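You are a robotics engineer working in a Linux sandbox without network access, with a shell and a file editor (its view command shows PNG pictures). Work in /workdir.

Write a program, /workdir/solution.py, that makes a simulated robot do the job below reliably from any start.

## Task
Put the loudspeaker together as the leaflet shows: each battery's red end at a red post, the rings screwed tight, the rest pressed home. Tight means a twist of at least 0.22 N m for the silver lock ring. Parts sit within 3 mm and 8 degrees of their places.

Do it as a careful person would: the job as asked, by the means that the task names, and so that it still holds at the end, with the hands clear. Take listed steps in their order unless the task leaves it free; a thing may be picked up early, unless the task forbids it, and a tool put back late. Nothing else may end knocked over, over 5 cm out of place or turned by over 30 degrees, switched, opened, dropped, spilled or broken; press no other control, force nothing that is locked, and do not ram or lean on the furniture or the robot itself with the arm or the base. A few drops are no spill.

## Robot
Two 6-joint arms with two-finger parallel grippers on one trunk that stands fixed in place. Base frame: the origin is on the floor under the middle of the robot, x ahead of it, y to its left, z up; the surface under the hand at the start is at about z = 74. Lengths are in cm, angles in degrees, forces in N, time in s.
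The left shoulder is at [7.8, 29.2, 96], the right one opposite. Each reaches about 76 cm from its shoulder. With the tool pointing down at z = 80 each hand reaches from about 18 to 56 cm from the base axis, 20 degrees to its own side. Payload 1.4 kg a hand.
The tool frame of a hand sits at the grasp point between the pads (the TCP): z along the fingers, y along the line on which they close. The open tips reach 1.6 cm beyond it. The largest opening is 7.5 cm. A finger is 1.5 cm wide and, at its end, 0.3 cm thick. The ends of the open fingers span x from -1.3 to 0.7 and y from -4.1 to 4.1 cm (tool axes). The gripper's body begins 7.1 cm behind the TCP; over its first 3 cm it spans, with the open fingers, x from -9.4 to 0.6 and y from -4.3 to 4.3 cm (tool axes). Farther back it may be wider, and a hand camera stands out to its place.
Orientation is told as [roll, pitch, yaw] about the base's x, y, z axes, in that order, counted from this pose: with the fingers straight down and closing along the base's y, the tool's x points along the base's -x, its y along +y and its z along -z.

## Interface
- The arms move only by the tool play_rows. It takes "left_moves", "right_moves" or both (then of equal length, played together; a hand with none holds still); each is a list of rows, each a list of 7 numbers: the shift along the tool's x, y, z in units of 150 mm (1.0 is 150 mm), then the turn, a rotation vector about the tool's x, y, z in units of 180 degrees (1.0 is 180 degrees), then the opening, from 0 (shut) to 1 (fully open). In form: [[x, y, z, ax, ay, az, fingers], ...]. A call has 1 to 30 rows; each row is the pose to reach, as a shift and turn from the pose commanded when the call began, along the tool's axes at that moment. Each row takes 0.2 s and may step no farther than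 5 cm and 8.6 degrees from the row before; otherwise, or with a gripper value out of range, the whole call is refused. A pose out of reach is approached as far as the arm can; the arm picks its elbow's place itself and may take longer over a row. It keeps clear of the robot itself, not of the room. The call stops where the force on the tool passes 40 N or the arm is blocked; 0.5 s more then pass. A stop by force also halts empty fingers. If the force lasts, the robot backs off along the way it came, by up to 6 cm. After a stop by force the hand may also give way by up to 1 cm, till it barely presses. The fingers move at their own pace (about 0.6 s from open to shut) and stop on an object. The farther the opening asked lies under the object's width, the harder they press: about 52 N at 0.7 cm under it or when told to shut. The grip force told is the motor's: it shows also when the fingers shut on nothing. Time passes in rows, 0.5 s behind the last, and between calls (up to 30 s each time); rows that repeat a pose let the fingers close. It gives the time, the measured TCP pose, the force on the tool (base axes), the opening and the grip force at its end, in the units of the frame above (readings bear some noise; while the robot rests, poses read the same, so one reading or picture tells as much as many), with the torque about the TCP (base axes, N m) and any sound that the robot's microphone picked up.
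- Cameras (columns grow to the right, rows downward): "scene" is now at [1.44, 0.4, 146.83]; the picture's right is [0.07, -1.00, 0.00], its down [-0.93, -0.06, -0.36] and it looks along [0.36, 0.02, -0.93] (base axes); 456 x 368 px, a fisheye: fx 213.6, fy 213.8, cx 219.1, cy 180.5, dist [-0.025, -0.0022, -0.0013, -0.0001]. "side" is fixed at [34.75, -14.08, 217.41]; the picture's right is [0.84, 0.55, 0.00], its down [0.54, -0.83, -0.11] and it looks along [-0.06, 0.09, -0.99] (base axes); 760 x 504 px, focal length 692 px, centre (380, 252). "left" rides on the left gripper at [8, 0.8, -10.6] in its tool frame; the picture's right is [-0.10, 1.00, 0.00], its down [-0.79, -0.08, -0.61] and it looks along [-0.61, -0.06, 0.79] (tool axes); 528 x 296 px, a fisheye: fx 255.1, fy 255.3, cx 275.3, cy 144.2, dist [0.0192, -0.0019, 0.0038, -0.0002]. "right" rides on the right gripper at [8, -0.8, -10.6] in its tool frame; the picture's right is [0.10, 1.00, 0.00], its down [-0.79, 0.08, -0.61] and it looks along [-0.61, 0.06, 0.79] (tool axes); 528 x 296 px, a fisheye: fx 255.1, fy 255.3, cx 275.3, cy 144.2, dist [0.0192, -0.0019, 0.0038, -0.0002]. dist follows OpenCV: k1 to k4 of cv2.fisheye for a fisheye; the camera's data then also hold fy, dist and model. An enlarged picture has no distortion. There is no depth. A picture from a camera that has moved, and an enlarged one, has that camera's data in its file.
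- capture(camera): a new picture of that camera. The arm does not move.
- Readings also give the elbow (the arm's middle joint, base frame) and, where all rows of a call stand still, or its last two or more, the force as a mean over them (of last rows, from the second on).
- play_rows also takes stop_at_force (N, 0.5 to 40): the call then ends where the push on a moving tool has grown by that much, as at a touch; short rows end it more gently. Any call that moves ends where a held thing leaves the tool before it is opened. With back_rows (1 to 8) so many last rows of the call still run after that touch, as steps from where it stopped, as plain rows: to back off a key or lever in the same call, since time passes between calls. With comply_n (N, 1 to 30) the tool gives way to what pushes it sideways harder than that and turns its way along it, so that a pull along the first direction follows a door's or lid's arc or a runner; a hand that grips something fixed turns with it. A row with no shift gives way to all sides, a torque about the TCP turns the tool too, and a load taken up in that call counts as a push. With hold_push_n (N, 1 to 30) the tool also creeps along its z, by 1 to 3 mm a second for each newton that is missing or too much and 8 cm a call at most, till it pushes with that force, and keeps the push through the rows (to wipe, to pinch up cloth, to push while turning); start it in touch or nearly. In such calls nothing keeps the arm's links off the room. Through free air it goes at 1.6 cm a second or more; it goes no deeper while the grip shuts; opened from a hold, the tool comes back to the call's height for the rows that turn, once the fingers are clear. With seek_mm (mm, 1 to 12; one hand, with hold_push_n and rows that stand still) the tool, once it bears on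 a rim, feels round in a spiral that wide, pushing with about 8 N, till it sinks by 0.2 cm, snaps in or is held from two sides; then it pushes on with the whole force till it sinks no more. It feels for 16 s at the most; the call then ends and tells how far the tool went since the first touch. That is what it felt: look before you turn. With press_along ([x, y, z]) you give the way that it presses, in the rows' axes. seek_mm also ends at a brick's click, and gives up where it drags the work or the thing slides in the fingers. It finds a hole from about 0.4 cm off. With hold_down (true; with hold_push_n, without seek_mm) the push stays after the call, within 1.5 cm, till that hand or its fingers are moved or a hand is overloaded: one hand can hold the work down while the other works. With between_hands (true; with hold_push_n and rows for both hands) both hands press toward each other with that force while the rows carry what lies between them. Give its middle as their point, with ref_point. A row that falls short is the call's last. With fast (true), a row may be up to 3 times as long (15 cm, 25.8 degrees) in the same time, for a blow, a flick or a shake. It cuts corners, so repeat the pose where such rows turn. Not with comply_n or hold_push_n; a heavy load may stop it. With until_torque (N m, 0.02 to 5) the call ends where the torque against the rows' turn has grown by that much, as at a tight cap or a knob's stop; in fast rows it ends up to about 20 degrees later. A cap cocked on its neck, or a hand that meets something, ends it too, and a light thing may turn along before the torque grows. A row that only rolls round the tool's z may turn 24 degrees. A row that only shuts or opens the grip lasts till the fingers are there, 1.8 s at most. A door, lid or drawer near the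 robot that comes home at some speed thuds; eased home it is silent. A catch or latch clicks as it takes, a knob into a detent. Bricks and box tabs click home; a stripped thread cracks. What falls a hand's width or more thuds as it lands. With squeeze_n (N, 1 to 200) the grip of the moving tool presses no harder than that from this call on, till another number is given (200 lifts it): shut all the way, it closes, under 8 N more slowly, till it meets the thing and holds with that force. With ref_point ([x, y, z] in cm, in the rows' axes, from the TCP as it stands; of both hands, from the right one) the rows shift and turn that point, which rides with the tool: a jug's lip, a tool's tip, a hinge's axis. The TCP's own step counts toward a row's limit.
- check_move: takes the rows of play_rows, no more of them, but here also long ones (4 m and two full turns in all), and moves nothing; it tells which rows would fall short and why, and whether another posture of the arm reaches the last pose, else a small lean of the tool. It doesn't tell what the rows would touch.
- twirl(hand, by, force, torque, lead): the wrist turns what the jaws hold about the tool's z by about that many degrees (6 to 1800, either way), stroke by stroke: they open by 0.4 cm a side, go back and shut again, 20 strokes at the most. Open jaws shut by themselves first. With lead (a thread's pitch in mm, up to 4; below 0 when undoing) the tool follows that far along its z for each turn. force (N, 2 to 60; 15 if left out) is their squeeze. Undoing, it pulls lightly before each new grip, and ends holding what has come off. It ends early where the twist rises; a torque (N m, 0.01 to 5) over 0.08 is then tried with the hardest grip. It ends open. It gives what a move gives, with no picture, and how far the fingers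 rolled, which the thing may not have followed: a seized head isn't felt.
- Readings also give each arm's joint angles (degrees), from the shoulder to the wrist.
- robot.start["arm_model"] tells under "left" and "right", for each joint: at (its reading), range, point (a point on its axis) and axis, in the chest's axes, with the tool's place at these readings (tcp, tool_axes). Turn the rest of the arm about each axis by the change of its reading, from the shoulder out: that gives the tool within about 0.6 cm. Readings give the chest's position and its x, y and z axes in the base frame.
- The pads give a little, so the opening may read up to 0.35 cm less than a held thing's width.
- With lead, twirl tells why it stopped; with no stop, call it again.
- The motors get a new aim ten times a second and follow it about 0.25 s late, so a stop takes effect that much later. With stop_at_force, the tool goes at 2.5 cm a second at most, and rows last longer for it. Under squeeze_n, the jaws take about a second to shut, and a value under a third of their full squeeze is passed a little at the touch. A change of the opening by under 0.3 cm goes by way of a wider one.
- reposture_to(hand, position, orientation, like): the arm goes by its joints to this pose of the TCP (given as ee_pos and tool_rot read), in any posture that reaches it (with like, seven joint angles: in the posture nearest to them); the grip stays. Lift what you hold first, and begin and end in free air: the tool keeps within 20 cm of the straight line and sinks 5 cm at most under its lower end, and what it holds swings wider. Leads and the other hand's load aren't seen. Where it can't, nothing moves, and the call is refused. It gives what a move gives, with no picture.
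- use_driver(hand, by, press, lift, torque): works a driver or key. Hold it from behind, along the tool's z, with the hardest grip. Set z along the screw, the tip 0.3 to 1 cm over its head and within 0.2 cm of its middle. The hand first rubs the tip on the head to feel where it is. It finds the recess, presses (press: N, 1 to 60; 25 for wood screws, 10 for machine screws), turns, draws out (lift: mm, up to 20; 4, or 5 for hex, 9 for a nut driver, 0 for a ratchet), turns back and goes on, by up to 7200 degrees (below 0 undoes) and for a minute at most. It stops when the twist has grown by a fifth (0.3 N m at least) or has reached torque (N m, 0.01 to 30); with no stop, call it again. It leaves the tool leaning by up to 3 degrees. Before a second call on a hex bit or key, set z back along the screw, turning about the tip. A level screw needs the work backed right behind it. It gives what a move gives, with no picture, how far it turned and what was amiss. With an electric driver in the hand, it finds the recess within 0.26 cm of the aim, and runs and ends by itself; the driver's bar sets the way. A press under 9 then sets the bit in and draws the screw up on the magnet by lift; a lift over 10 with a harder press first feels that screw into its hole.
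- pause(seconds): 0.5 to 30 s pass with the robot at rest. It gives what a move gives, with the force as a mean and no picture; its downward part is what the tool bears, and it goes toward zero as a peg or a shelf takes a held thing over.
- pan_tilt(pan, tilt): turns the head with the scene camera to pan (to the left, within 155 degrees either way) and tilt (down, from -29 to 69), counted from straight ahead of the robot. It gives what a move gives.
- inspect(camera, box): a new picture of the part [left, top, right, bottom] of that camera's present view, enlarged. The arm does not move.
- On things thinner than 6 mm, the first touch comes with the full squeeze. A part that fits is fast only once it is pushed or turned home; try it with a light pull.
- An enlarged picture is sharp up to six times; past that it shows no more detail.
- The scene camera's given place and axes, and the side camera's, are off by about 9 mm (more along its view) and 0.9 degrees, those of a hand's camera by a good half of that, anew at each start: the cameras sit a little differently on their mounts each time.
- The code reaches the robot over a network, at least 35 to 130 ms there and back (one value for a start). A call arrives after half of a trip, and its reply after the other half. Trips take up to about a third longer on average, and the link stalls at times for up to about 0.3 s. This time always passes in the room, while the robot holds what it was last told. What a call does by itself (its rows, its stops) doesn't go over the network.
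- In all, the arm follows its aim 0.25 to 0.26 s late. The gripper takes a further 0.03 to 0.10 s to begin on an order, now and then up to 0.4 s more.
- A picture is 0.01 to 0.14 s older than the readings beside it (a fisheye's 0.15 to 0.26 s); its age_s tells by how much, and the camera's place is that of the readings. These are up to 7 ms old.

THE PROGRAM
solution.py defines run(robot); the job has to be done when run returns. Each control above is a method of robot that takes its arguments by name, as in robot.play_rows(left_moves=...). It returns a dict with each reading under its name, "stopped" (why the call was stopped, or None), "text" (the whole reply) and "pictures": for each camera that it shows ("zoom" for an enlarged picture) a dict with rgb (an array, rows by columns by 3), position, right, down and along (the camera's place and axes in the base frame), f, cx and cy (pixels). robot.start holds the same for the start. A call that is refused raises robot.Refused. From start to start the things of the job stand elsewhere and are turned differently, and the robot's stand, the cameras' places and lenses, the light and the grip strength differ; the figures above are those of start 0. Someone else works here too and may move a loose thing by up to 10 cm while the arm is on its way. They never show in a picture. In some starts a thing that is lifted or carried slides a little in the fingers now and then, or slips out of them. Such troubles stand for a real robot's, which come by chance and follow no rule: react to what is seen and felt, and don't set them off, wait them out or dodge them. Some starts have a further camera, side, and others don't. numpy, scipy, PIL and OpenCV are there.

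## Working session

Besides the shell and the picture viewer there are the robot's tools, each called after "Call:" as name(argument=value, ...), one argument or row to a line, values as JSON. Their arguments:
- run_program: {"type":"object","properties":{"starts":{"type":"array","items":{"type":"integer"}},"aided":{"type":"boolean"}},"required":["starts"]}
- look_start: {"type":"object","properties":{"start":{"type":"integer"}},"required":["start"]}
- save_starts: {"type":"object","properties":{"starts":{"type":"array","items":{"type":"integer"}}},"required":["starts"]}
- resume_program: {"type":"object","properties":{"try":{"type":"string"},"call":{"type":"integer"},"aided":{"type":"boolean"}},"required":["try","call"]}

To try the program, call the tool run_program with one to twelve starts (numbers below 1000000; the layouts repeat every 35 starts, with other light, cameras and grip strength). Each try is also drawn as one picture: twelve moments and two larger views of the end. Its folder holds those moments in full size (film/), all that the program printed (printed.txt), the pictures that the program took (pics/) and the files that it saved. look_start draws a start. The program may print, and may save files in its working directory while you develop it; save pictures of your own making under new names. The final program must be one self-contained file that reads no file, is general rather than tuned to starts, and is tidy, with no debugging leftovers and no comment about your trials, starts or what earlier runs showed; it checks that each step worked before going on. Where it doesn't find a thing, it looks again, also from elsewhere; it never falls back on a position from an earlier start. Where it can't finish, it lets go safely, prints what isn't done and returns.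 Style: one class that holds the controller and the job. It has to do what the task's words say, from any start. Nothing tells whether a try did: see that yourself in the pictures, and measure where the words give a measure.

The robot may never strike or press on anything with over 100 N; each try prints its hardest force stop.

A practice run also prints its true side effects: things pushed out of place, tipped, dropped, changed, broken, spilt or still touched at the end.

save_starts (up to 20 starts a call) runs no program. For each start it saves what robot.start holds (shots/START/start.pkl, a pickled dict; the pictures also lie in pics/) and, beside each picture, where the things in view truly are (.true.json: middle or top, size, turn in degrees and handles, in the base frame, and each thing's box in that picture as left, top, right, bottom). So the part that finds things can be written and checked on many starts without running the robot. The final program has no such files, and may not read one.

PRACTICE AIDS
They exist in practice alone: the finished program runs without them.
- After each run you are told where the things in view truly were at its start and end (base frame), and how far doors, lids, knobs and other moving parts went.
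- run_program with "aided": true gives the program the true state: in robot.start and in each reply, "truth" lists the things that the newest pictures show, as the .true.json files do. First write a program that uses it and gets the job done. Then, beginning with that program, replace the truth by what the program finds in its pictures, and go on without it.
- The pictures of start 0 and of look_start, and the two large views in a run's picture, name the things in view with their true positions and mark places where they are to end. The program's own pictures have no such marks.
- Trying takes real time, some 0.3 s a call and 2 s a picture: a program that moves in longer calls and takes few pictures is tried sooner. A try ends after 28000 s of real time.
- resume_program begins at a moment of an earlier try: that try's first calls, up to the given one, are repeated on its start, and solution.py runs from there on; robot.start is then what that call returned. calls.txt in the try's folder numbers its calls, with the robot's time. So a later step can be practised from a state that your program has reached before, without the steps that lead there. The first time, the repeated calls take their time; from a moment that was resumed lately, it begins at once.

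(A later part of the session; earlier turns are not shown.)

Call:
run_program(
  starts=[0],
)

```text
start 0: the program ran to its end; ended at 10 s after 14 calls; force stops 0; side effects: none; picture: runs/004_start0/film.png
truly, at the start (base frame, cm): blue circuit board middle [29.4, 5.2, 77.9], turned -90.0 degrees; woofer middle [26.1, 33.0, 76.4], turned 120.0 degrees; woofer middle [40.7, -12.3, 76.4], turned -90.0 degrees; purple battery middle [24.1, 20.5, 75.6], turned 24.0 degrees; purple battery middle [23.7, -6.2, 75.6], turned -32.0 degrees; teal baffle middle [37.7, 5.2, 76.1], turned -90.0 degrees; silver lock ring middle [38.0, 39.1, 74.9], turned 52.0 degrees; round grille middle [26.9, 24.9, 75.6], turned -71.0 degrees; copper tweeter middle [50.8, 28.6, 76.0], turned -28.0 degrees; orange bumper middle [44.2, 25.5, 76.7], turned 35.0 degrees; silver lock ring middle [50.0, -13.8, 76.0], turned -109.0 degrees; round grille middle [32.7, -30.7, 74.5], turned -115.0 degrees; copper tweeter middle [24.7, -25.2, 75.0], turned 134.0 degrees; orange bumper middle [32.5, -20.9, 76.7], turned 120.0 degrees; white bass tube middle [56.2, 30.1, 75.1], turned 127.0 degrees; yellow knob middle [34.5, -9.7, 75.8], turned 74.0 degrees
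truly, at the end (base frame, cm): blue circuit board middle [29.4, 5.2, 77.9], turned -90.0 degrees; woofer middle [26.1, 33.0, 76.4], turned 120.0 degrees; woofer middle [40.7, -12.3, 76.4], turned -90.0 degrees; purple battery middle [24.1, 20.5, 75.6], turned 24.0 degrees; purple battery middle [23.7, -6.2, 75.6], turned -32.0 degrees; teal baffle middle [37.7, 5.2, 76.1], turned -90.0 degrees; silver lock ring middle [38.0, 39.1, 74.9], turned 52.0 degrees; round grille middle [26.9, 24.9, 75.6], turned -71.0 degrees; copper tweeter middle [50.8, 28.6, 76.0], turned -28.0 degrees; orange bumper middle [44.2, 25.5, 76.7], turned 35.0 degrees; silver lock ring middle [50.0, -13.8, 76.0], turned -109.0 degrees; round grille middle [32.7, -30.7, 74.5], turned -115.0 degrees; copper tweeter middle [24.7, -25.2, 75.0], turned 134.0 degrees; orange bumper middle [32.5, -20.9, 76.7], turned 120.0 degrees; white bass tube middle [56.2, 30.1, 75.1], turned 127.0 degrees; yellow knob middle [34.5, -9.7, 75.8], turned 74.0 degrees
ght_grasp_force', 'right_joint angles', 'right_elbow', "left joints allow a turn about the tool's z of", 'chest position', 'chest axes', 'head pan, tilt', 'pictures'])
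t: 4.4
left_ee_pos: [26.55, 32.32, 103.4]
left_tool_rot: [0.9, -0.7, 0.3]
left_ft_force: [4.8, -0.3, 3.2]
left_moment: [0.08, -0.06, 0.07]
left_width: 7.51
left_grasp_force: 0.0
left_joint angles: [-4.8, -4.2, 0.0, 96.2, 87.3, 90.8, -4.5]
left_elbow: [6.1, 30.27, 122.2]
right_ee_pos: [24.97, -33.62, 102.67]
right_tool_rot: [-1.0, 1.0, -1.1]
right_ft_force: [-0.7, 0.9, -4.1]
right_moment: [-0.08, -0.04, -0.1]
right_width: 7.51
right_grasp_force: 0.1
right_joint angles: [-8.2, -6.2, 0.0, 99.9, 87.1, 91.1, -7.1]
right_elbow: [4.95, -30.02, 122.26]
right hand out of reach, approached as far as the arm can: row 10 (row 10: joint 4 at its end (1 is at the shoulder); short by 0.8 cm and 0.0 degrees)
right joints allow a turn about the tool's z of: [60.0, -40.0]
chest position: [-0.0, -0.01, 96.0]
chest axes: [[1.0, 0.0, 0.0], [0.0, 1.0, 0.0], [0.0, 0.0, 1.0]]
head pan, tilt: [3.8, 68.8]
t: 5.8
left_ee_pos: [26.54, 32.32, 103.39]
left_tool_rot: [0.9, -0.7, 0.3]
left_ft_force: [4.5, -0.2, 3.0]
left_moment: [0.04, -0.05, 0.04]
left_width: 7.51
left_grasp_force: 0.0
left_joint angles: [-4.8, -4.3, 0.0, 96.2, 87.3, 90.8, -4.5]
left_elbow: [6.1, 30.27, 122.2]
right_ee_pos: [24.92, -33.64, 102.75]
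right_tool_rot: [-0.8, 1.0, -0.3]
right_ft_force: [-0.2, 0.2, -2.9]
right_moment: [-0.12, -0.03, -0.07]
right_width: 7.51
right_grasp_force: 0.0
right_joint angles: [-8.3, -6.2, 0.0, 99.8, 87.3, 90.9, -8.1]
right_elbow: [4.95, -30.02, 122.26]
chest position: [-0.0, -0.01, 96.0]
chest axes: [[1.0, 0.0, 0.0], [0.0, 1.0, 0.0], [0.0, 0.0, 1.0]]
head pan, tilt: [3.8, 44.9] dict_keys([])
t: 9.8
left_ee_pos: [26.52, 32.31, 103.38]
left_tool_rot: [0.9, -0.6, 0.3]
left_ft_force: [3.0, 0.3, 3.0]
left_moment: [0.05, -0.05, 0.02]
left_width: 7.51
left_grasp_force: 0.1
left_joint angles: [-4.8, -4.3, 0.0, 96.3, 87.3, 90.8, -4.6]
left_elbow: [6.1, 30.27, 122.2]
right_ee_pos: [37.09, -0.38, 106.17]
right_tool_rot: [0.9, -34.7, 1.9]
right_ft_force: [-3.3, -6.4, -3.7]
right_moment: [-0.03, 0.09, 0.08]
right_width: 7.51
right_grasp_force: 0.0
right_joint angles: [49.1, 21.3, 0.0, 63.0, 69.9, 114.1, 41.4]
right_elbow: [13.55, -21.34, 120.62]
right joints allow a turn about the tool's z of: [70.0, -170.0]
chest position: [-0.0, -0.01, 96.0]
chest axes: [[1.0, 0.0, 0.0], [0.0, 1.0, 0.0], [0.0, 0.0, 1.0]]
head pan, tilt: [3.8, 44.9]
```

```bash
cd /workdir; ls runs/004_start0/pics; head -c 1800 runs/004_start0/printed.txt; cat > tile.py <<'EOF'
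import sys,cv2,numpy as np
def tile(files,out,cols=2,w=None):
    ims=[cv2.imread(f) if isinstance(f,str) else f for f in files]
    if w: ims=[cv2.resize(i,(w,int(i.shape[0]*w/i.shape[1])),interpolation=cv2.INTER_AREA if i.shape[1]>w else cv2.INTER_CUBIC) for i in ims]
    H=max(i.shape[0] for i in ims);W=max(i.shape[1] for i in ims)
    rows=(len(ims)+cols-1)//cols
    o=np.zeros((rows*H,cols*W,3),np.uint8)
    for k,i in enumerate(ims):
        o[k//cols*H:k//cols*H+i.shape[0],k%cols*W:k%cols*W+i.shape[1]]=i
        if isinstance(files[k],str): cv2.putText(o,files[k].split('/')[-1][:-4],(k%cols*W+3,k//cols*H+12),0,0.4,(0,255,255),1)
    cv2.imwrite(out,o)
if __name__=='__main__':
    tile(sys.argv[4:],sys.argv[1],int(sys.argv[2]),int(sys.argv[3]) or None)
EOF
python3 tile.py v.png 2 640 runs/004_start0/pics/00[3-6]_zoom.png
```

```text
000_left.json
000_left.png
000_right.json
000_right.png
000_scene.json
000_scene.png
000_side.json
000_side.png
005_scene.json
005_scene.png
006_zoom.json
006_zoom.png
007_zoom.json
007_zoom.png
008_zoom.json
008_zoom.png
009_zoom.json
009_zoom.png
010_zoom.json
010_zoom.png
011_zoom.json
011_zoom.png
012_zoom.json
012_zoom.png
013_zoom.json
013_zoom.png
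015_right.json
015_right.png
t: 1.8
left_ee_pos: [26.57, 32.3, 103.4]
left_tool_rot: [0.9, -0.7, 0.6]
left_ft_force: [3.8, -0.6, 2.4]
left_moment: [0.07, -0.05, 0.03]
left_width: 7.51
left_grasp_force: 0.0
left_joint angles: [-4.8, -4.2, 0.0, 96.2, 87.2, 90.9, -4.2]
left_elbow: [6.1, 29.97, 122.32]
left hand out of reach, approached as far as the arm can: row 6 (row 6: joint 4 at its end (1 is at the shoulder); short by 2.8 cm and 0.0 degrees)
right_ee_pos: [26.54, -6.6, 96.68]
right_tool_rot: [-0.6, -0.5, 0.9]
right_ft_force: [0.2, 0.1, -0.2]
right_moment: [-0.02, -0.01, -0.02]
right_width: 7.51
right_grasp_force: 0.1
right_joint angles: [43.7, 15.5, 0.0, 89.9, 74.7, 90.8, 42.8]
right_elbow: [12.59, -23.81, 121.24]
left joints allow a turn about the tool's z of: [50.0, -60.0]
chest position: [-0.0, -0.01, 96.0]
chest axes: [[1.0, 0.0, 0.0], [0.0, 1.0, 0.0], [0.0, 0.0, 1.0]]
head pan, tilt: [3.8, 68.8] dict_keys(['stopped', 'text', 't', 'left_ee_pos', 'left_tool_rot', 'left_ft_force', 'left_moment', 'left_width', 'left_grasp_force', 'left_joint angles', 'left_elbow', 'left hand out of reach, approached as far as the arm can', 'right_ee_pos', 'right_tool_rot', 'right_ft_force', 'right_moment', 'right_width', 'right_grasp_force', 'right_joint angles', 'right_elbow', "left joints allow a turn about the tool's z of", 'chest position', 'chest axes', 'head pan, tilt', 'pictures'])
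t: 4.4
left_ee_pos: [26.55, 32.32, 103.4]
left_tool_rot: [0.9, -0.7, 0.3]
left_ft_force: [4.8, -0.3, 3.2]
left_moment: [0.08, -0.06, 0.07]
left_width: 7.51
left_grasp_force: 0.0
left_joint angles: [-4.8, -4.2, 0.0, 96.2, 87.3, 90.8, -4.5]
left_elbow: [6.1, 30.27, 122.2]
right_ee_pos: [24.97, -33.62, 102.67]
right_tool_rot: [-1.0, 1.0, -1.1]
right_ft_force: [-0.7, 0.9, -4.1]
right_moment: [-0.08, -0.04, -0.1]
right_width: 7.51
r
```

View /workdir/v.png

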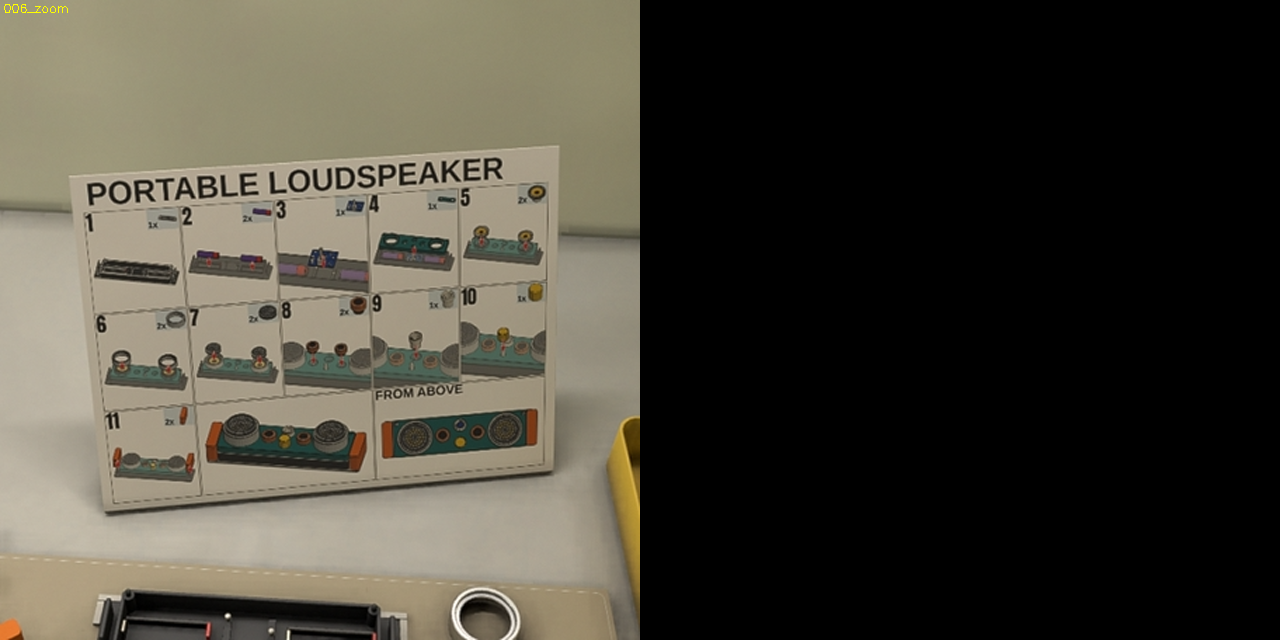

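```bash
cd /workdir; python3 tile.py v.png 2 640 runs/004_start0/pics/00[7-9]_zoom.png runs/004_start0/pics/010_zoom.png;  python3 tile.py v2.png 2 760 runs/004_start0/pics/01[1-3]_zoom.png runs/004_start0/pics/015_right.png
```

```text
(no output)
```

View /workdir/v.png

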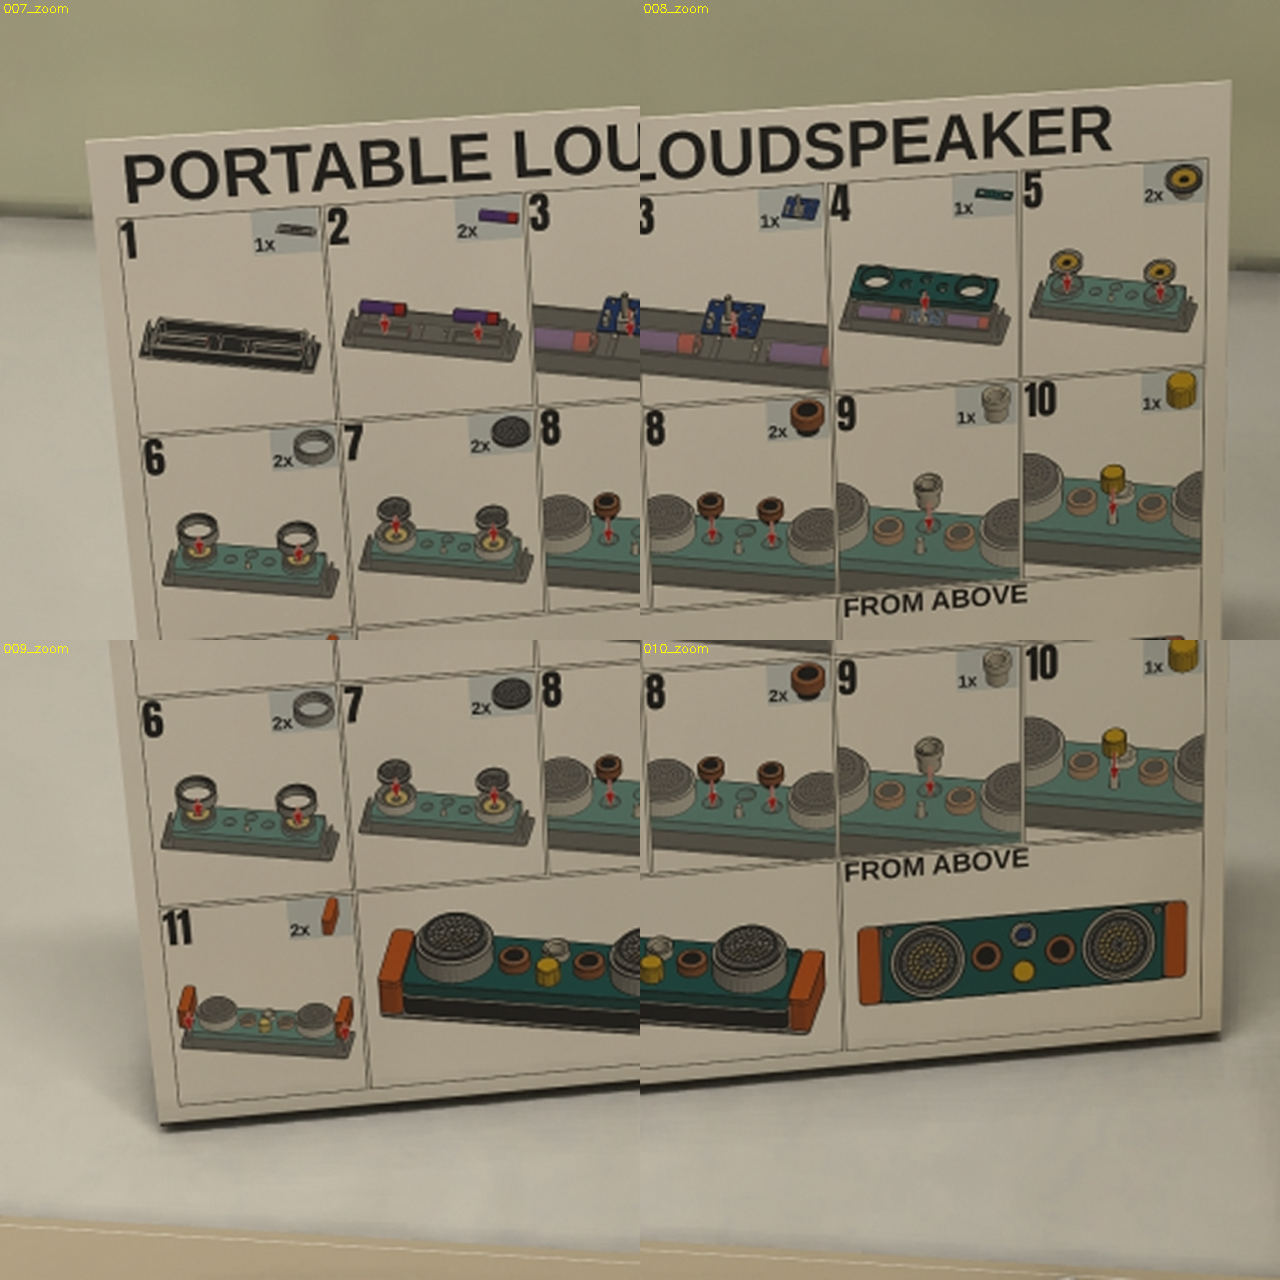

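View /workdir/v2.png

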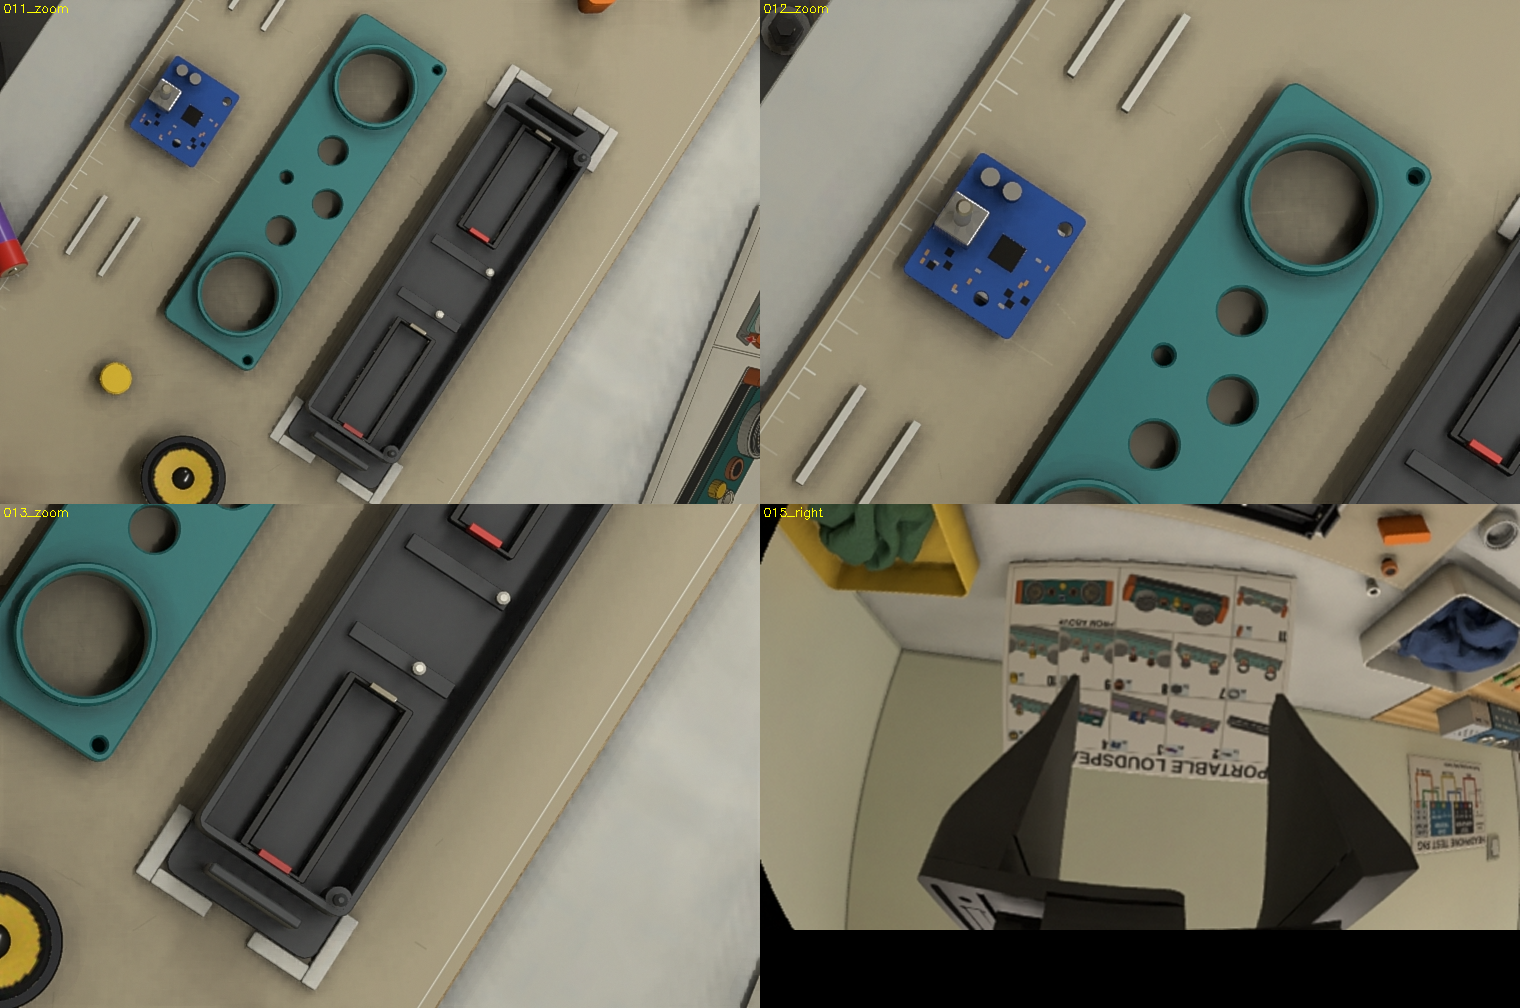

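```bash
cd /workdir; cat > dumptruth.py <<'EOF'
import json,glob,pickle
for s in range(20):
    th={}
    for f in glob.glob(f'shots/{s}/pics/*.true.json'):
        for t in json.load(open(f))['things']:
            th[(t['name'],tuple(t['centre']))]=t
    st=pickle.load(open(f'shots/{s}/start.pkl','rb'))
    print(s,list(st['pictures'].keys()),st['head pan, tilt'],len(th))
    print('  '+'; '.join(f"{k[0].split()[-1][:4]} {t['centre'][0]:.0f},{t['centre'][1]:.0f},{t['centre'][2]}"+(f" y{t['yaw']:.0f}" if k[0].split()[-1] in('battery','baffle','board','bumper') else '')+(f" T{t['tilt']}" if t['tilt'] else '') for k,t in sorted(th.items())))
EOF
python3 dumptruth.py
```

```text
0 ['scene', 'right', 'left', 'side'] [3.8, 68.8] 16
  boar 29,5,77.9 y-90; twee 25,-25,75.0 T67; twee 51,29,76.0; bump 32,-21,76.7 y120; bump 44,26,76.7 y35; batt 24,-6,75.6 y-32 T16; batt 24,20,75.6 y24 T158; gril 27,25,75.6; gril 33,-31,74.5; ring 38,39,74.9; ring 50,-14,76.0; baff 38,5,76.1 y-90; tube 56,30,75.1; woof 26,33,76.4; woof 41,-12,76.4; knob 34,-10,75.8
1 ['scene', 'right', 'left', 'side'] [10.0, 38.5] 16
  boar 39,0,77.9 y-90; twee 32,28,74.9 T180; twee 66,-4,74.9; bump 62,-22,76.7 y25; bump 67,-12,75.6 y160; batt 34,-8,75.5 y19 T12; batt 39,9,76.0 y-90; gril 35,-15,75.5 T27; gril 41,18,75.6; ring 45,-35,74.9; ring 49,28,76.0; baff 48,0,76.1 y-90; tube 70,-3,74.9 T81; woof 32,11,75.3; woof 43,-22,76.4; knob 53,-34,74.7
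2 ['scene', 'right', 'left', 'side'] [2.8, 56.4] 16
  boar 39,5,77.9 y-90; twee 34,-10,74.9; twee 40,30,76.0; bump 54,-11,76.7 y50; bump 58,22,76.7 y-123; batt 36,-0,76.0 y176 T2; batt 39,18,76.0 y170; gril 35,37,75.1 T14; gril 42,-27,74.5; ring 51,-29,74.9; ring 60,31,76.0; baff 48,5,76.1 y-90; tube 49,37,75.1; woof 32,-22,75.7 T59; woof 50,31,76.4; knob 36,-6,75.8
3 ['scene', 'right', 'left', 'side'] [29.8, 60.8] 16
  boar 44,0,77.9 y-90; twee 38,-9,74.9; twee 73,28,74.9; bump 38,20,75.4 y-180 T99; bump 70,-9,76.7 y138; batt 44,-15,76.0 y-56; batt 44,12,76.0 y-13; gril 40,-28,75.2 T19; gril 42,29,75.4 T25; ring 51,31,76.0 T23; ring 71,-25,75.8 T18; baff 53,-2,76.1 y-85; tube 69,8,76.2; woof 52,18,76.4; woof 60,-26,76.4; knob 38,-16,74.7
4 ['scene', 'right', 'left', 'side'] [3.2, 53.3] 16
  boar 39,0,77.9 y-90; twee 43,34,74.9; twee 57,-25,76.0; bump 59,25,76.7 y-150; bump 66,-13,76.3 y-117 T15; batt 31,17,74.9 y90; batt 39,-8,76.0 y-90; gril 31,32,74.5; gril 37,-30,75.2 T19; ring 51,-26,76.0; ring 51,26,76.0; baff 48,0,76.1 y-90; tube 37,8,76.2; woof 46,18,76.4; woof 67,-25,75.3; knob 31,-9,74.7
5 ['scene', 'right', 'left', 'side'] [20.3, 59.9] 16
  boar 29,-5,77.9 y-90; twee 30,-33,76.0; twee 39,11,76.0; bump 38,22,76.7 y90; bump 57,-22,74.8 y-166 T90; batt 27,9,76.0 y12; batt 29,-13,76.0 y-90; gril 25,28,74.5; gril 27,-25,75.6; ring 37,29,74.9; ring 41,-27,76.0; baff 38,-5,76.1 y-90; tube 30,13,76.2; woof 23,-15,75.3; woof 58,0,75.7 T59; knob 23,-32,74.7
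6 ['scene', 'right', 'left', 'side'] [2.1, 68.8] 16
  boar 29,0,77.9 y-90; twee 24,-3,74.9; twee 25,-29,75.0 T70; bump 42,-17,76.7 y47; bump 53,18,76.7 y100; batt 24,9,75.6 y37 T16; batt 27,-14,76.0 y78; gril 33,-19,75.6; gril 34,21,75.6; ring 41,-26,76.0; ring 41,30,76.0; baff 38,0,76.1 y-90; tube 54,27,76.2; woof 22,18,75.7 T59; woof 34,-36,75.3; knob 56,-18,74.7
7 ['scene', 'right', 'left', 'side'] [-14.9, 68.8] 16
  boar 24,0,77.9 y-90; twee 28,23,76.0; twee 28,-14,76.0; bump 23,-28,76.7 y110; bump 49,-7,76.7 y36; batt 24,-8,76.0 y-90; batt 24,14,76.0 y151; gril 20,-20,75.3 T21; gril 20,24,75.3 T22; ring 33,-28,76.0; ring 36,26,76.0; baff 33,0,76.1 y-90; tube 42,20,76.2; woof 29,35,75.3; woof 53,-15,75.7 T58; knob 37,-15,75.8
8 ['scene', 'right', 'left', 'side'] [-24.5, 68.8] 16
  boar 39,5,77.9 y-90; twee 35,11,75.0 T70; twee 48,-15,76.0; bump 34,-20,76.3 y93 T14; bump 63,28,76.7 y-12; batt 34,-4,75.5 y147 T14; batt 40,20,76.0 y68; gril 42,34,75.6; gril 64,-4,75.6; ring 46,-28,75.5 T12; ring 52,29,76.0; baff 48,5,76.1 y-90; tube 35,28,75.1; woof 34,-12,75.3; woof 64,13,76.4; knob 39,-11,75.8
9 ['scene', 'right', 'left', 'side'] [11.8, 40.3] 16
  boar 34,5,77.9 y-90; twee 52,-20,76.0; twee 58,28,76.0; bump 44,38,75.6 y158; bump 61,-15,76.3 y-50 T19; batt 34,-10,76.0 y-56; batt 34,14,76.0 y-90; gril 33,-23,75.6; gril 40,23,75.6; ring 36,32,76.0; ring 47,-31,74.9; baff 45,8,76.1 y92; tube 62,15,75.1; woof 28,11,75.3; woof 42,-8,76.4; knob 62,1,74.7
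10 ['scene', 'right', 'left', 'side'] [-19.6, 48.3] 16
  boar 34,0,77.9 y-90; twee 36,-6,76.0; twee 63,4,74.9; bump 44,29,76.7 y60; bump 57,-26,76.7 y93; batt 27,-8,74.9 y46 T68; batt 30,8,75.7 y11 T15; gril 28,-20,74.5; gril 31,30,75.2 T18; ring 46,-20,76.0; ring 57,26,76.0; baff 43,0,76.1 y-90; tube 36,30,76.2; woof 27,16,75.3; woof 33,-29,76.4; knob 36,-22,75.8
11 ['scene', 'right', 'left', 'side'] [-12.9, 51.6] 16
  boar 39,0,77.9 y-90; twee 40,16,76.0; twee 49,-33,74.9; bump 48,33,75.6 y71; bump 65,-7,76.7 y156; batt 39,-8,76.0 y-90; batt 48,15,76.0 y-95; gril 32,-15,74.5; gril 65,6,75.4 T23; ring 55,25,76.0; ring 65,-22,76.0; baff 48,0,76.1 y-90; tube 38,28,76.2; woof 32,8,75.3; woof 38,-26,76.4; knob 54,-28,75.8
12 ['scene', 'right', 'left', 'side'] [32.5, 66.4] 16
  boar 29,5,77.9 y-90; twee 26,-25,76.0; twee 29,39,74.9; bump 38,-10,76.7 y-16; bump 52,28,76.7 y39; batt 22,-3,74.9 y-143; batt 23,13,74.9 y-76 T45; gril 25,-18,75.3 T22; gril 25,32,75.4 T24; ring 33,-23,76.0; ring 40,33,76.0; baff 38,5,76.1 y-90; tube 57,20,74.9 T81; woof 24,23,75.3; woof 54,4,76.4; knob 57,-9,74.7
13 ['scene', 'right', 'left', 'side'] [22.3, 48.9] 16
  boar 44,10,77.9 y-90; twee 48,45,74.9; twee 50,-23,74.9; bump 50,-9,76.7 y-144; bump 73,36,75.6 y-39; batt 39,-1,75.6 y-6 T13; batt 43,23,76.0 y-59; gril 38,14,74.5; gril 44,-22,74.5; ring 55,43,74.9; ring 59,-8,76.0; baff 53,10,76.1 y-90; tube 55,33,76.2; woof 44,33,76.4; woof 72,21,75.3; knob 56,-16,75.8
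14 ['scene', 'right', 'left', 'side'] [20.0, 68.8] 16
  boar 39,-5,77.9 y-90; twee 46,30,74.9; twee 64,-13,76.0; bump 52,13,76.7 y-37; bump 68,-25,74.8 y-130 T90; batt 31,-1,74.9 y-85; batt 40,-20,76.0 y140; gril 32,11,74.5; gril 58,-23,75.6; ring 44,-41,74.9; ring 51,21,76.0; baff 48,-5,76.1 y-90; tube 52,27,75.1; woof 40,20,76.4; woof 49,-32,76.4; knob 60,-33,75.8
15 ['scene', 'right', 'left', 'side'] [-28.3, 55.4] 16
  boar 29,-5,77.9 y-90; twee 32,7,76.0; twee 57,24,74.9; bump 28,17,76.7 y70; bump 44,-23,76.7 y-54; batt 23,8,74.9 y-47; batt 29,-13,76.0 y-90; gril 23,-27,74.5; gril 25,27,75.1 T14; ring 40,-37,75.6 T14; ring 45,20,76.0; baff 38,-5,76.1 y-90; tube 32,30,75.1; woof 22,-2,75.3; woof 30,-34,76.4; knob 31,-22,75.8
16 ['scene', 'right', 'left', 'side'] [3.1, 68.8] 16
  boar 29,-5,77.9 y-90; twee 22,-6,74.9; twee 23,0,74.9; bump 32,-37,74.8 y-90 T90; bump 57,-2,74.8 y20 T90; batt 23,-11,75.5 y-169 T11; batt 23,11,75.5 y-29 T12; gril 24,-17,75.2 T17; gril 29,25,75.6; ring 41,-31,76.0; ring 50,20,76.0; baff 38,-8,76.1 y-97; tube 56,18,75.1; woof 40,16,76.4; woof 57,-32,75.3; knob 27,-37,74.9 T90
17 ['scene', 'right', 'left', 'side'] [6.1, 61.4] 16
  boar 29,-10,77.9 y-90; twee 21,11,74.9; twee 57,-23,74.9; bump 28,-21,76.7 y98; bump 28,21,75.6 y81; batt 24,6,75.6 y-160 T13; batt 24,-17,75.7 y170 T15; gril 23,-2,74.5; gril 26,-34,75.6; ring 38,-33,76.0; ring 39,24,74.9; baff 38,-10,76.1 y-90; tube 57,12,74.9 T81; woof 30,12,76.4; woof 42,-44,75.3; knob 47,-32,75.8
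18 ['scene', 'right', 'left', 'side'] [-31.1, 63.9] 16
  boar 39,-5,77.9 y-90; twee 31,0,74.9; twee 40,-24,76.0; bump 66,-16,75.6 y4; bump 66,4,75.6 y167; batt 34,-12,75.6 y-1 T13; batt 35,8,75.8 y-2 T17; gril 39,24,75.6; gril 63,-30,75.6; ring 44,-39,74.9; ring 48,25,76.0; baff 48,-5,76.1 y-90; tube 67,20,75.1; woof 54,-28,76.4; woof 57,21,76.4; knob 44,-19,75.8
19 ['scene', 'right', 'left', 'side'] [-17.7, 38.8] 16
  boar 39,5,77.9 y-90; twee 37,12,76.0; twee 66,32,75.0 T70; bump 34,37,74.8 y-81 T90; bump 36,-20,76.7 y-13; batt 38,24,76.0 y-51; batt 39,-3,76.0 y-90; gril 42,34,75.6; gril 48,-33,74.5; ring 47,-21,76.0; ring 51,35,76.0; baff 48,5,76.1 y-90; tube 66,20,75.1; woof 47,24,76.4; woof 63,-18,76.4; knob 54,-30,74.7
```

```bash
cd /workdir; python3 tile.py v.png 4 480 $(for s in 1 2 3 4 5 6 7 9 12 13 16 19; do echo shots/$s/pics/000_side.png; done); python3 -c "import scipy,cv2,numpy,PIL;print(scipy.__version__,cv2.__version__,numpy.__version__)"; which gcc cc g++; lscpu | head -20
```

```text
1.16.1 4.12.0 2.3.5which: no gcc in (/usr/local/sbin:/usr/local/bin:/usr/sbin:/usr/bin:/sbin:/bin)
which: no cc in (/usr/local/sbin:/usr/local/bin:/usr/sbin:/usr/bin:/sbin:/bin)
which: no g++ in (/usr/local/sbin:/usr/local/bin:/usr/sbin:/usr/bin:/sbin:/bin)
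bash: lscpu: command not found
```

View /workdir/v.png

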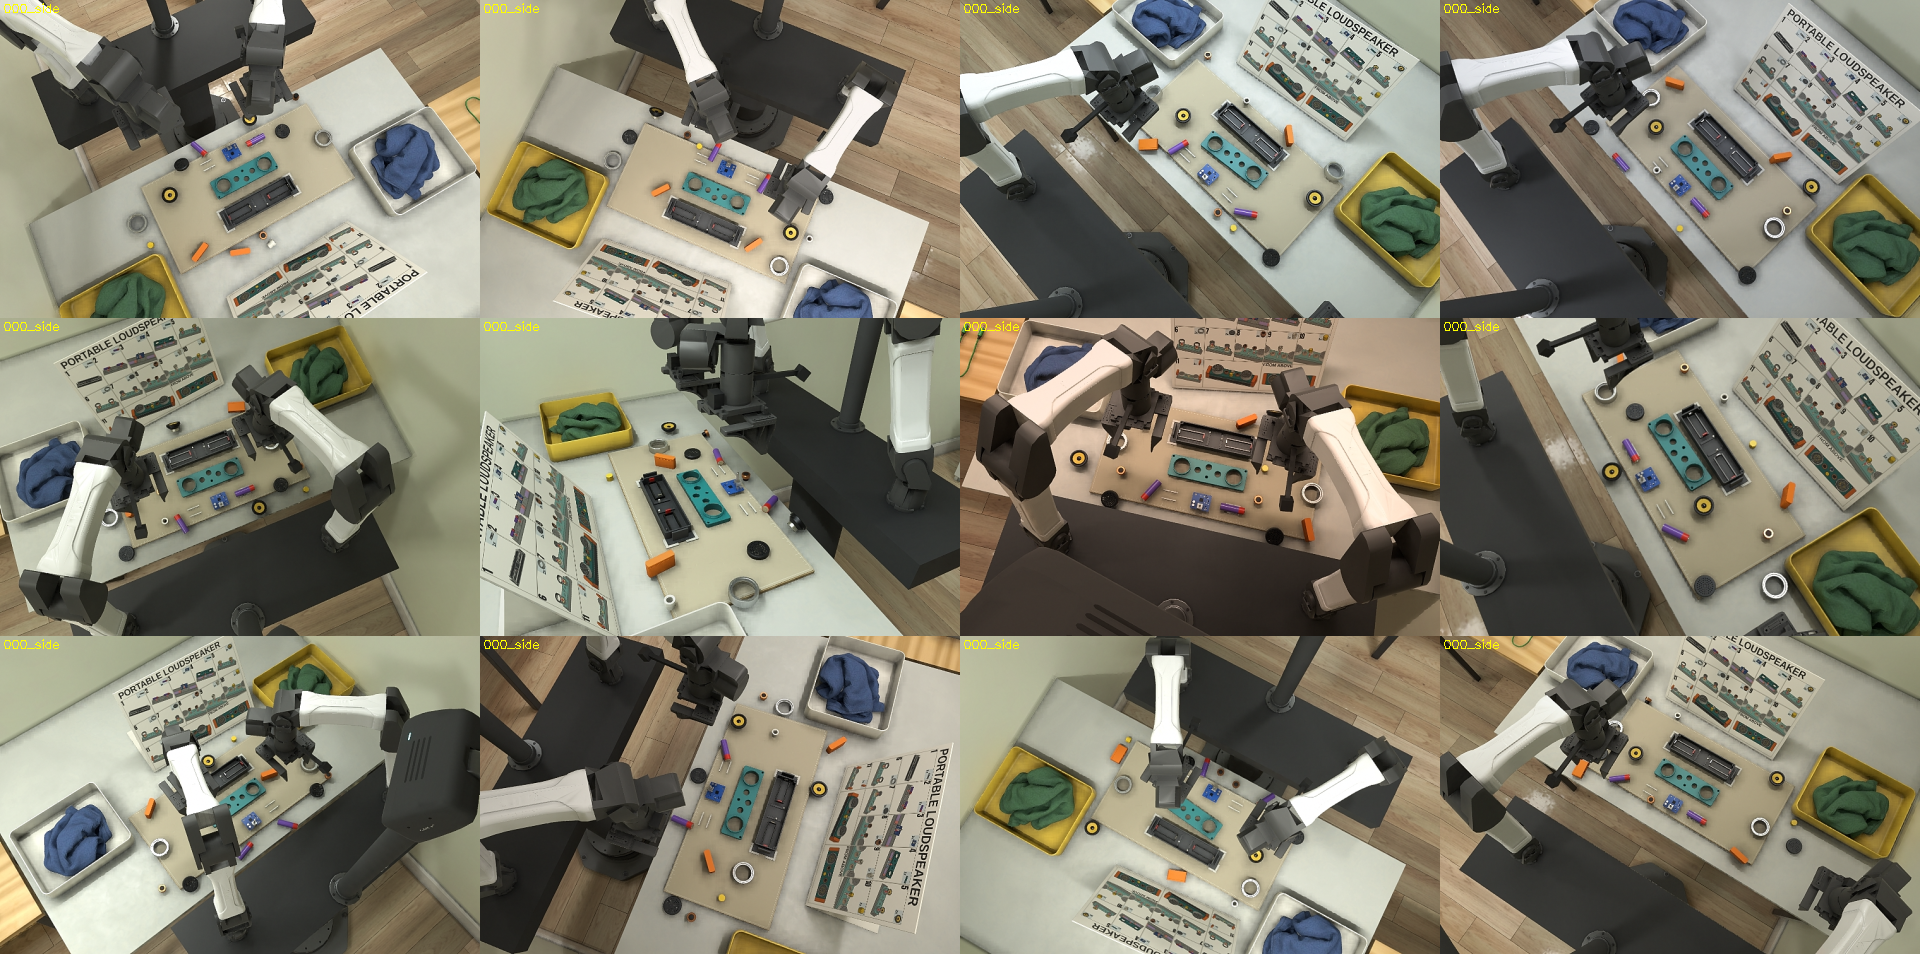

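```bash
cd /workdir; cat > kin0.py <<'EOF'
import pickle,numpy as np
from scipy.spatial.transform import Rotation as Rot
np.set_printoptions(precision=3,suppress=True,linewidth=150)
def zero(m,q):
    P=np.array(m['point']);A=np.array(m['axis']);R=np.eye(3);t=np.zeros(3);out=[]
    for i in range(7):
        if i==2: continue
        out.append((R@P[i]+t,R@A[i]))
        Ri=Rot.from_rotvec(A[i]/np.linalg.norm(A[i])*(q[i]-m['at'][i]),degrees=True).as_matrix()
        t=t+R@(P[i]-Ri@P[i]);R=R@Ri
    return out,R@np.array(m['tcp'])+t,R@np.array(m['tool_axes']).T
for s in (0,3):
  st=pickle.load(open(f'shots/{s}/start.pkl','rb'))
  for h in ('left','right'):
    o,p,R=zero(st['arm_model'][h],[0,0,0,90,90,90,0])
    print(s,h,np.array([np.r_[a,b] for a,b in o]),p,R.round(3).tolist(),sep='\n')
for s in range(20):
  st=pickle.load(open(f'shots/{s}/start.pkl','rb'))
  o=[]
  for h in ('left','right'):
    R=Rot.from_euler('xyz',st[h+'_tool_rot'],degrees=True).as_matrix()@np.diag([-1.,1,-1])
    c=st['pictures'][h]
    o+=[R.T@(c['position']-st[h+'_ee_pos']),R.T@c['along']]
  print(s,*o[:2],c['f'],c['cx'],c['cy'],c['rgb'].shape,st['pictures']['scene']['f'],st['pictures']['scene']['rgb'].shape,st['pictures']['scene']['position'],st['chest position'])
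EOF
python3 kin0.py
```

```text
0
left
[[ 6.    30.    -4.09   0.     0.    -1.   ]
 [ 8.002 29.997  0.     0.     1.     0.   ]
 [ 7.998 29.996 26.395  0.     1.     0.   ]
 [32.5   29.992 32.393  0.     1.     0.   ]
 [36.452 29.996 24.999  1.    -0.    -0.   ]
 [32.503 30.004 21.463  0.     0.     1.   ]]
[28.102 30.004  8.366]
[[-1.0, 0.0, -0.0], [0.0, 1.0, -0.0], [0.0, -0.0, -1.0]]
0
right
[[  6.    -30.     -4.09    0.      0.      1.   ]
 [  8.002 -30.001   0.      0.      1.      0.   ]
 [  7.999 -29.994  26.395   0.      1.      0.   ]
 [ 32.498 -30.002  32.402   0.      1.      0.   ]
 [ 36.45  -30.006  24.995  -1.      0.      0.   ]
 [ 32.5   -30.001  21.472  -0.     -0.     -1.   ]]
[ 28.097 -30.006   8.37 ]
[[-1.0, 0.0, -0.0], [0.0, 1.0, -0.0], [0.0, 0.0, -1.0]]
3
left
[[ 6.    30.    -4.09   0.     0.    -1.   ]
 [ 7.996 29.996  0.     0.     1.     0.   ]
 [ 7.998 29.997 26.395  0.     1.    -0.   ]
 [32.503 29.996 32.395  0.     1.    -0.   ]
 [36.457 29.999 24.994  1.     0.    -0.   ]
 [32.504 29.998 21.473  0.    -0.     1.   ]]
[28.096 30.005  8.369]
[[-1.0, 0.0, -0.0], [0.0, 1.0, 0.0], [0.0, -0.0, -1.0]]
3
right
[[  6.    -30.     -4.09    0.      0.      1.   ]
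 [  7.995 -29.995   0.     -0.      1.      0.   ]
 [  8.005 -29.998  26.399  -0.      1.     -0.   ]
 [ 32.503 -29.999  32.399  -0.      1.     -0.   ]
 [ 36.446 -29.999  25.     -1.     -0.      0.   ]
 [ 32.503 -29.999  21.469  -0.      0.     -1.   ]]
[ 28.101 -29.996   8.365]
[[-1.0, -0.0, -0.0], [-0.0, 1.0, 0.0], [0.0, 0.0, -1.0]]
0 [  8.054   0.838 -10.69 ] [-0.61 -0.06  0.79] 255.1 275.3 144.2 (296, 528, 3) 213.6 (368, 456, 3) [  1.44   0.4  146.83] [-0.0, -0.01, 96.0]
1 [  7.89    0.867 -10.683] [-0.608 -0.061  0.791] 255.1 275.3 144.2 (296, 528, 3) 213.6 (368, 456, 3) [  4.85   1.67 151.06] [-0.01, 0.01, 95.99]
2 [  8.045   0.702 -10.669] [-0.608 -0.06   0.791] 255.1 275.3 144.2 (296, 528, 3) 213.6 (368, 456, 3) [  3.16   0.38 148.32] [0.0, 0.0, 95.99]
3 [  7.862   0.747 -10.691] [-0.611 -0.062  0.789] 255.1 275.3 144.2 (296, 528, 3) 213.6 (368, 456, 3) [  1.65   3.58 147.75] [0.02, 0.0, 96.01]
4 [  7.973   0.872 -10.656] [-0.608 -0.059  0.792] 255.1 275.3 144.2 (296, 528, 3) 213.6 (368, 456, 3) [  3.54   0.45 148.75] [0.01, -0.0, 96.0]
5 [  7.84    0.749 -10.681] [-0.609 -0.06   0.791] 255.1 275.3 144.2 (296, 528, 3) 213.6 (368, 456, 3) [  2.26   2.54 147.86] [0.01, 0.0, 96.03]
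6 [  7.878   0.684 -10.692] [-0.607 -0.059  0.792] 255.1 275.3 144.2 (296, 528, 3) 213.6 (368, 456, 3) [  1.45   0.22 146.83] [-0.01, 0.01, 95.99]
7 [  8.055   0.741 -10.68 ] [-0.609 -0.059  0.791] 255.1 275.3 144.2 (296, 528, 3) 213.6 (368, 456, 3) [  1.25  -1.56 146.82] [-0.0, 0.0, 96.01]
8 [  7.951   0.666 -10.659] [-0.608 -0.06   0.791] 255.1 275.3 144.2 (296, 528, 3) 213.6 (368, 456, 3) [  0.91  -2.51 146.83] [0.01, 0.02, 96.01]
9 [  8.036   0.861 -10.687] [-0.61 -0.06  0.79] 255.1 275.3 144.2 (296, 528, 3) 213.6 (368, 456, 3) [  4.66   1.93 150.76] [-0.01, -0.0, 96.0]
10 [  8.086   0.728 -10.659] [-0.609 -0.058  0.791] 255.1 275.3 144.2 (296, 528, 3) 213.6 (368, 456, 3) [  3.6   -2.92 149.49] [-0.0, -0.0, 96.02]
11 [  7.878   0.724 -10.702] [-0.609 -0.058  0.791] 255.1 275.3 144.2 (296, 528, 3) 213.6 (368, 456, 3) [  3.54  -1.87 149.  ] [-0.0, -0.02, 96.0]
12 [  7.991   0.739 -10.666] [-0.609 -0.06   0.791] 255.1 275.3 144.2 (296, 528, 3) 213.6 (368, 456, 3) [  0.79   3.43 147.08] [0.01, -0.02, 96.0]
13 [  8.037   0.652 -10.609] [-0.609 -0.061  0.791] 255.1 275.3 144.2 (296, 528, 3) 213.6 (368, 456, 3) [  3.39   3.27 149.39] [-0.01, 0.01, 96.0]
14 [  7.934   0.879 -10.688] [-0.61  -0.059  0.79 ] 255.1 275.3 144.2 (296, 528, 3) 213.6 (368, 456, 3) [  1.09   2.07 146.83] [0.01, -0.01, 96.0]
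15 [  8.024   0.776 -10.664] [-0.609 -0.061  0.791] 255.1 275.3 144.2 (296, 528, 3) 213.6 (368, 456, 3) [  2.34  -3.75 148.45] [-0.02, 0.0, 95.99]
16 [  7.88    0.701 -10.666] [-0.61  -0.059  0.79 ] 255.1 275.3 144.2 (296, 528, 3) 213.6 (368, 456, 3) [  1.45   0.33 146.83] [-0.0, -0.02, 95.98]
17 [  8.038   0.838 -10.693] [-0.608 -0.061  0.791] 255.1 275.3 144.2 (296, 528, 3) 213.6 (368, 456, 3) [  2.48   0.75 147.68] [0.0, 0.0, 96.0]
18 [  7.88    0.879 -10.696] [-0.609 -0.06   0.791] 255.1 275.3 144.2 (296, 528, 3) 213.6 (368, 456, 3) [  1.2   -3.5  147.38] [0.0, 0.01, 96.01]
19 [  7.909   0.867 -10.651] [-0.61  -0.061  0.79 ] 255.1 275.3 144.2 (296, 528, 3) 213.6 (368, 456, 3) [  4.52  -2.91 151.  ] [-0.01, -0.01, 95.99]
```

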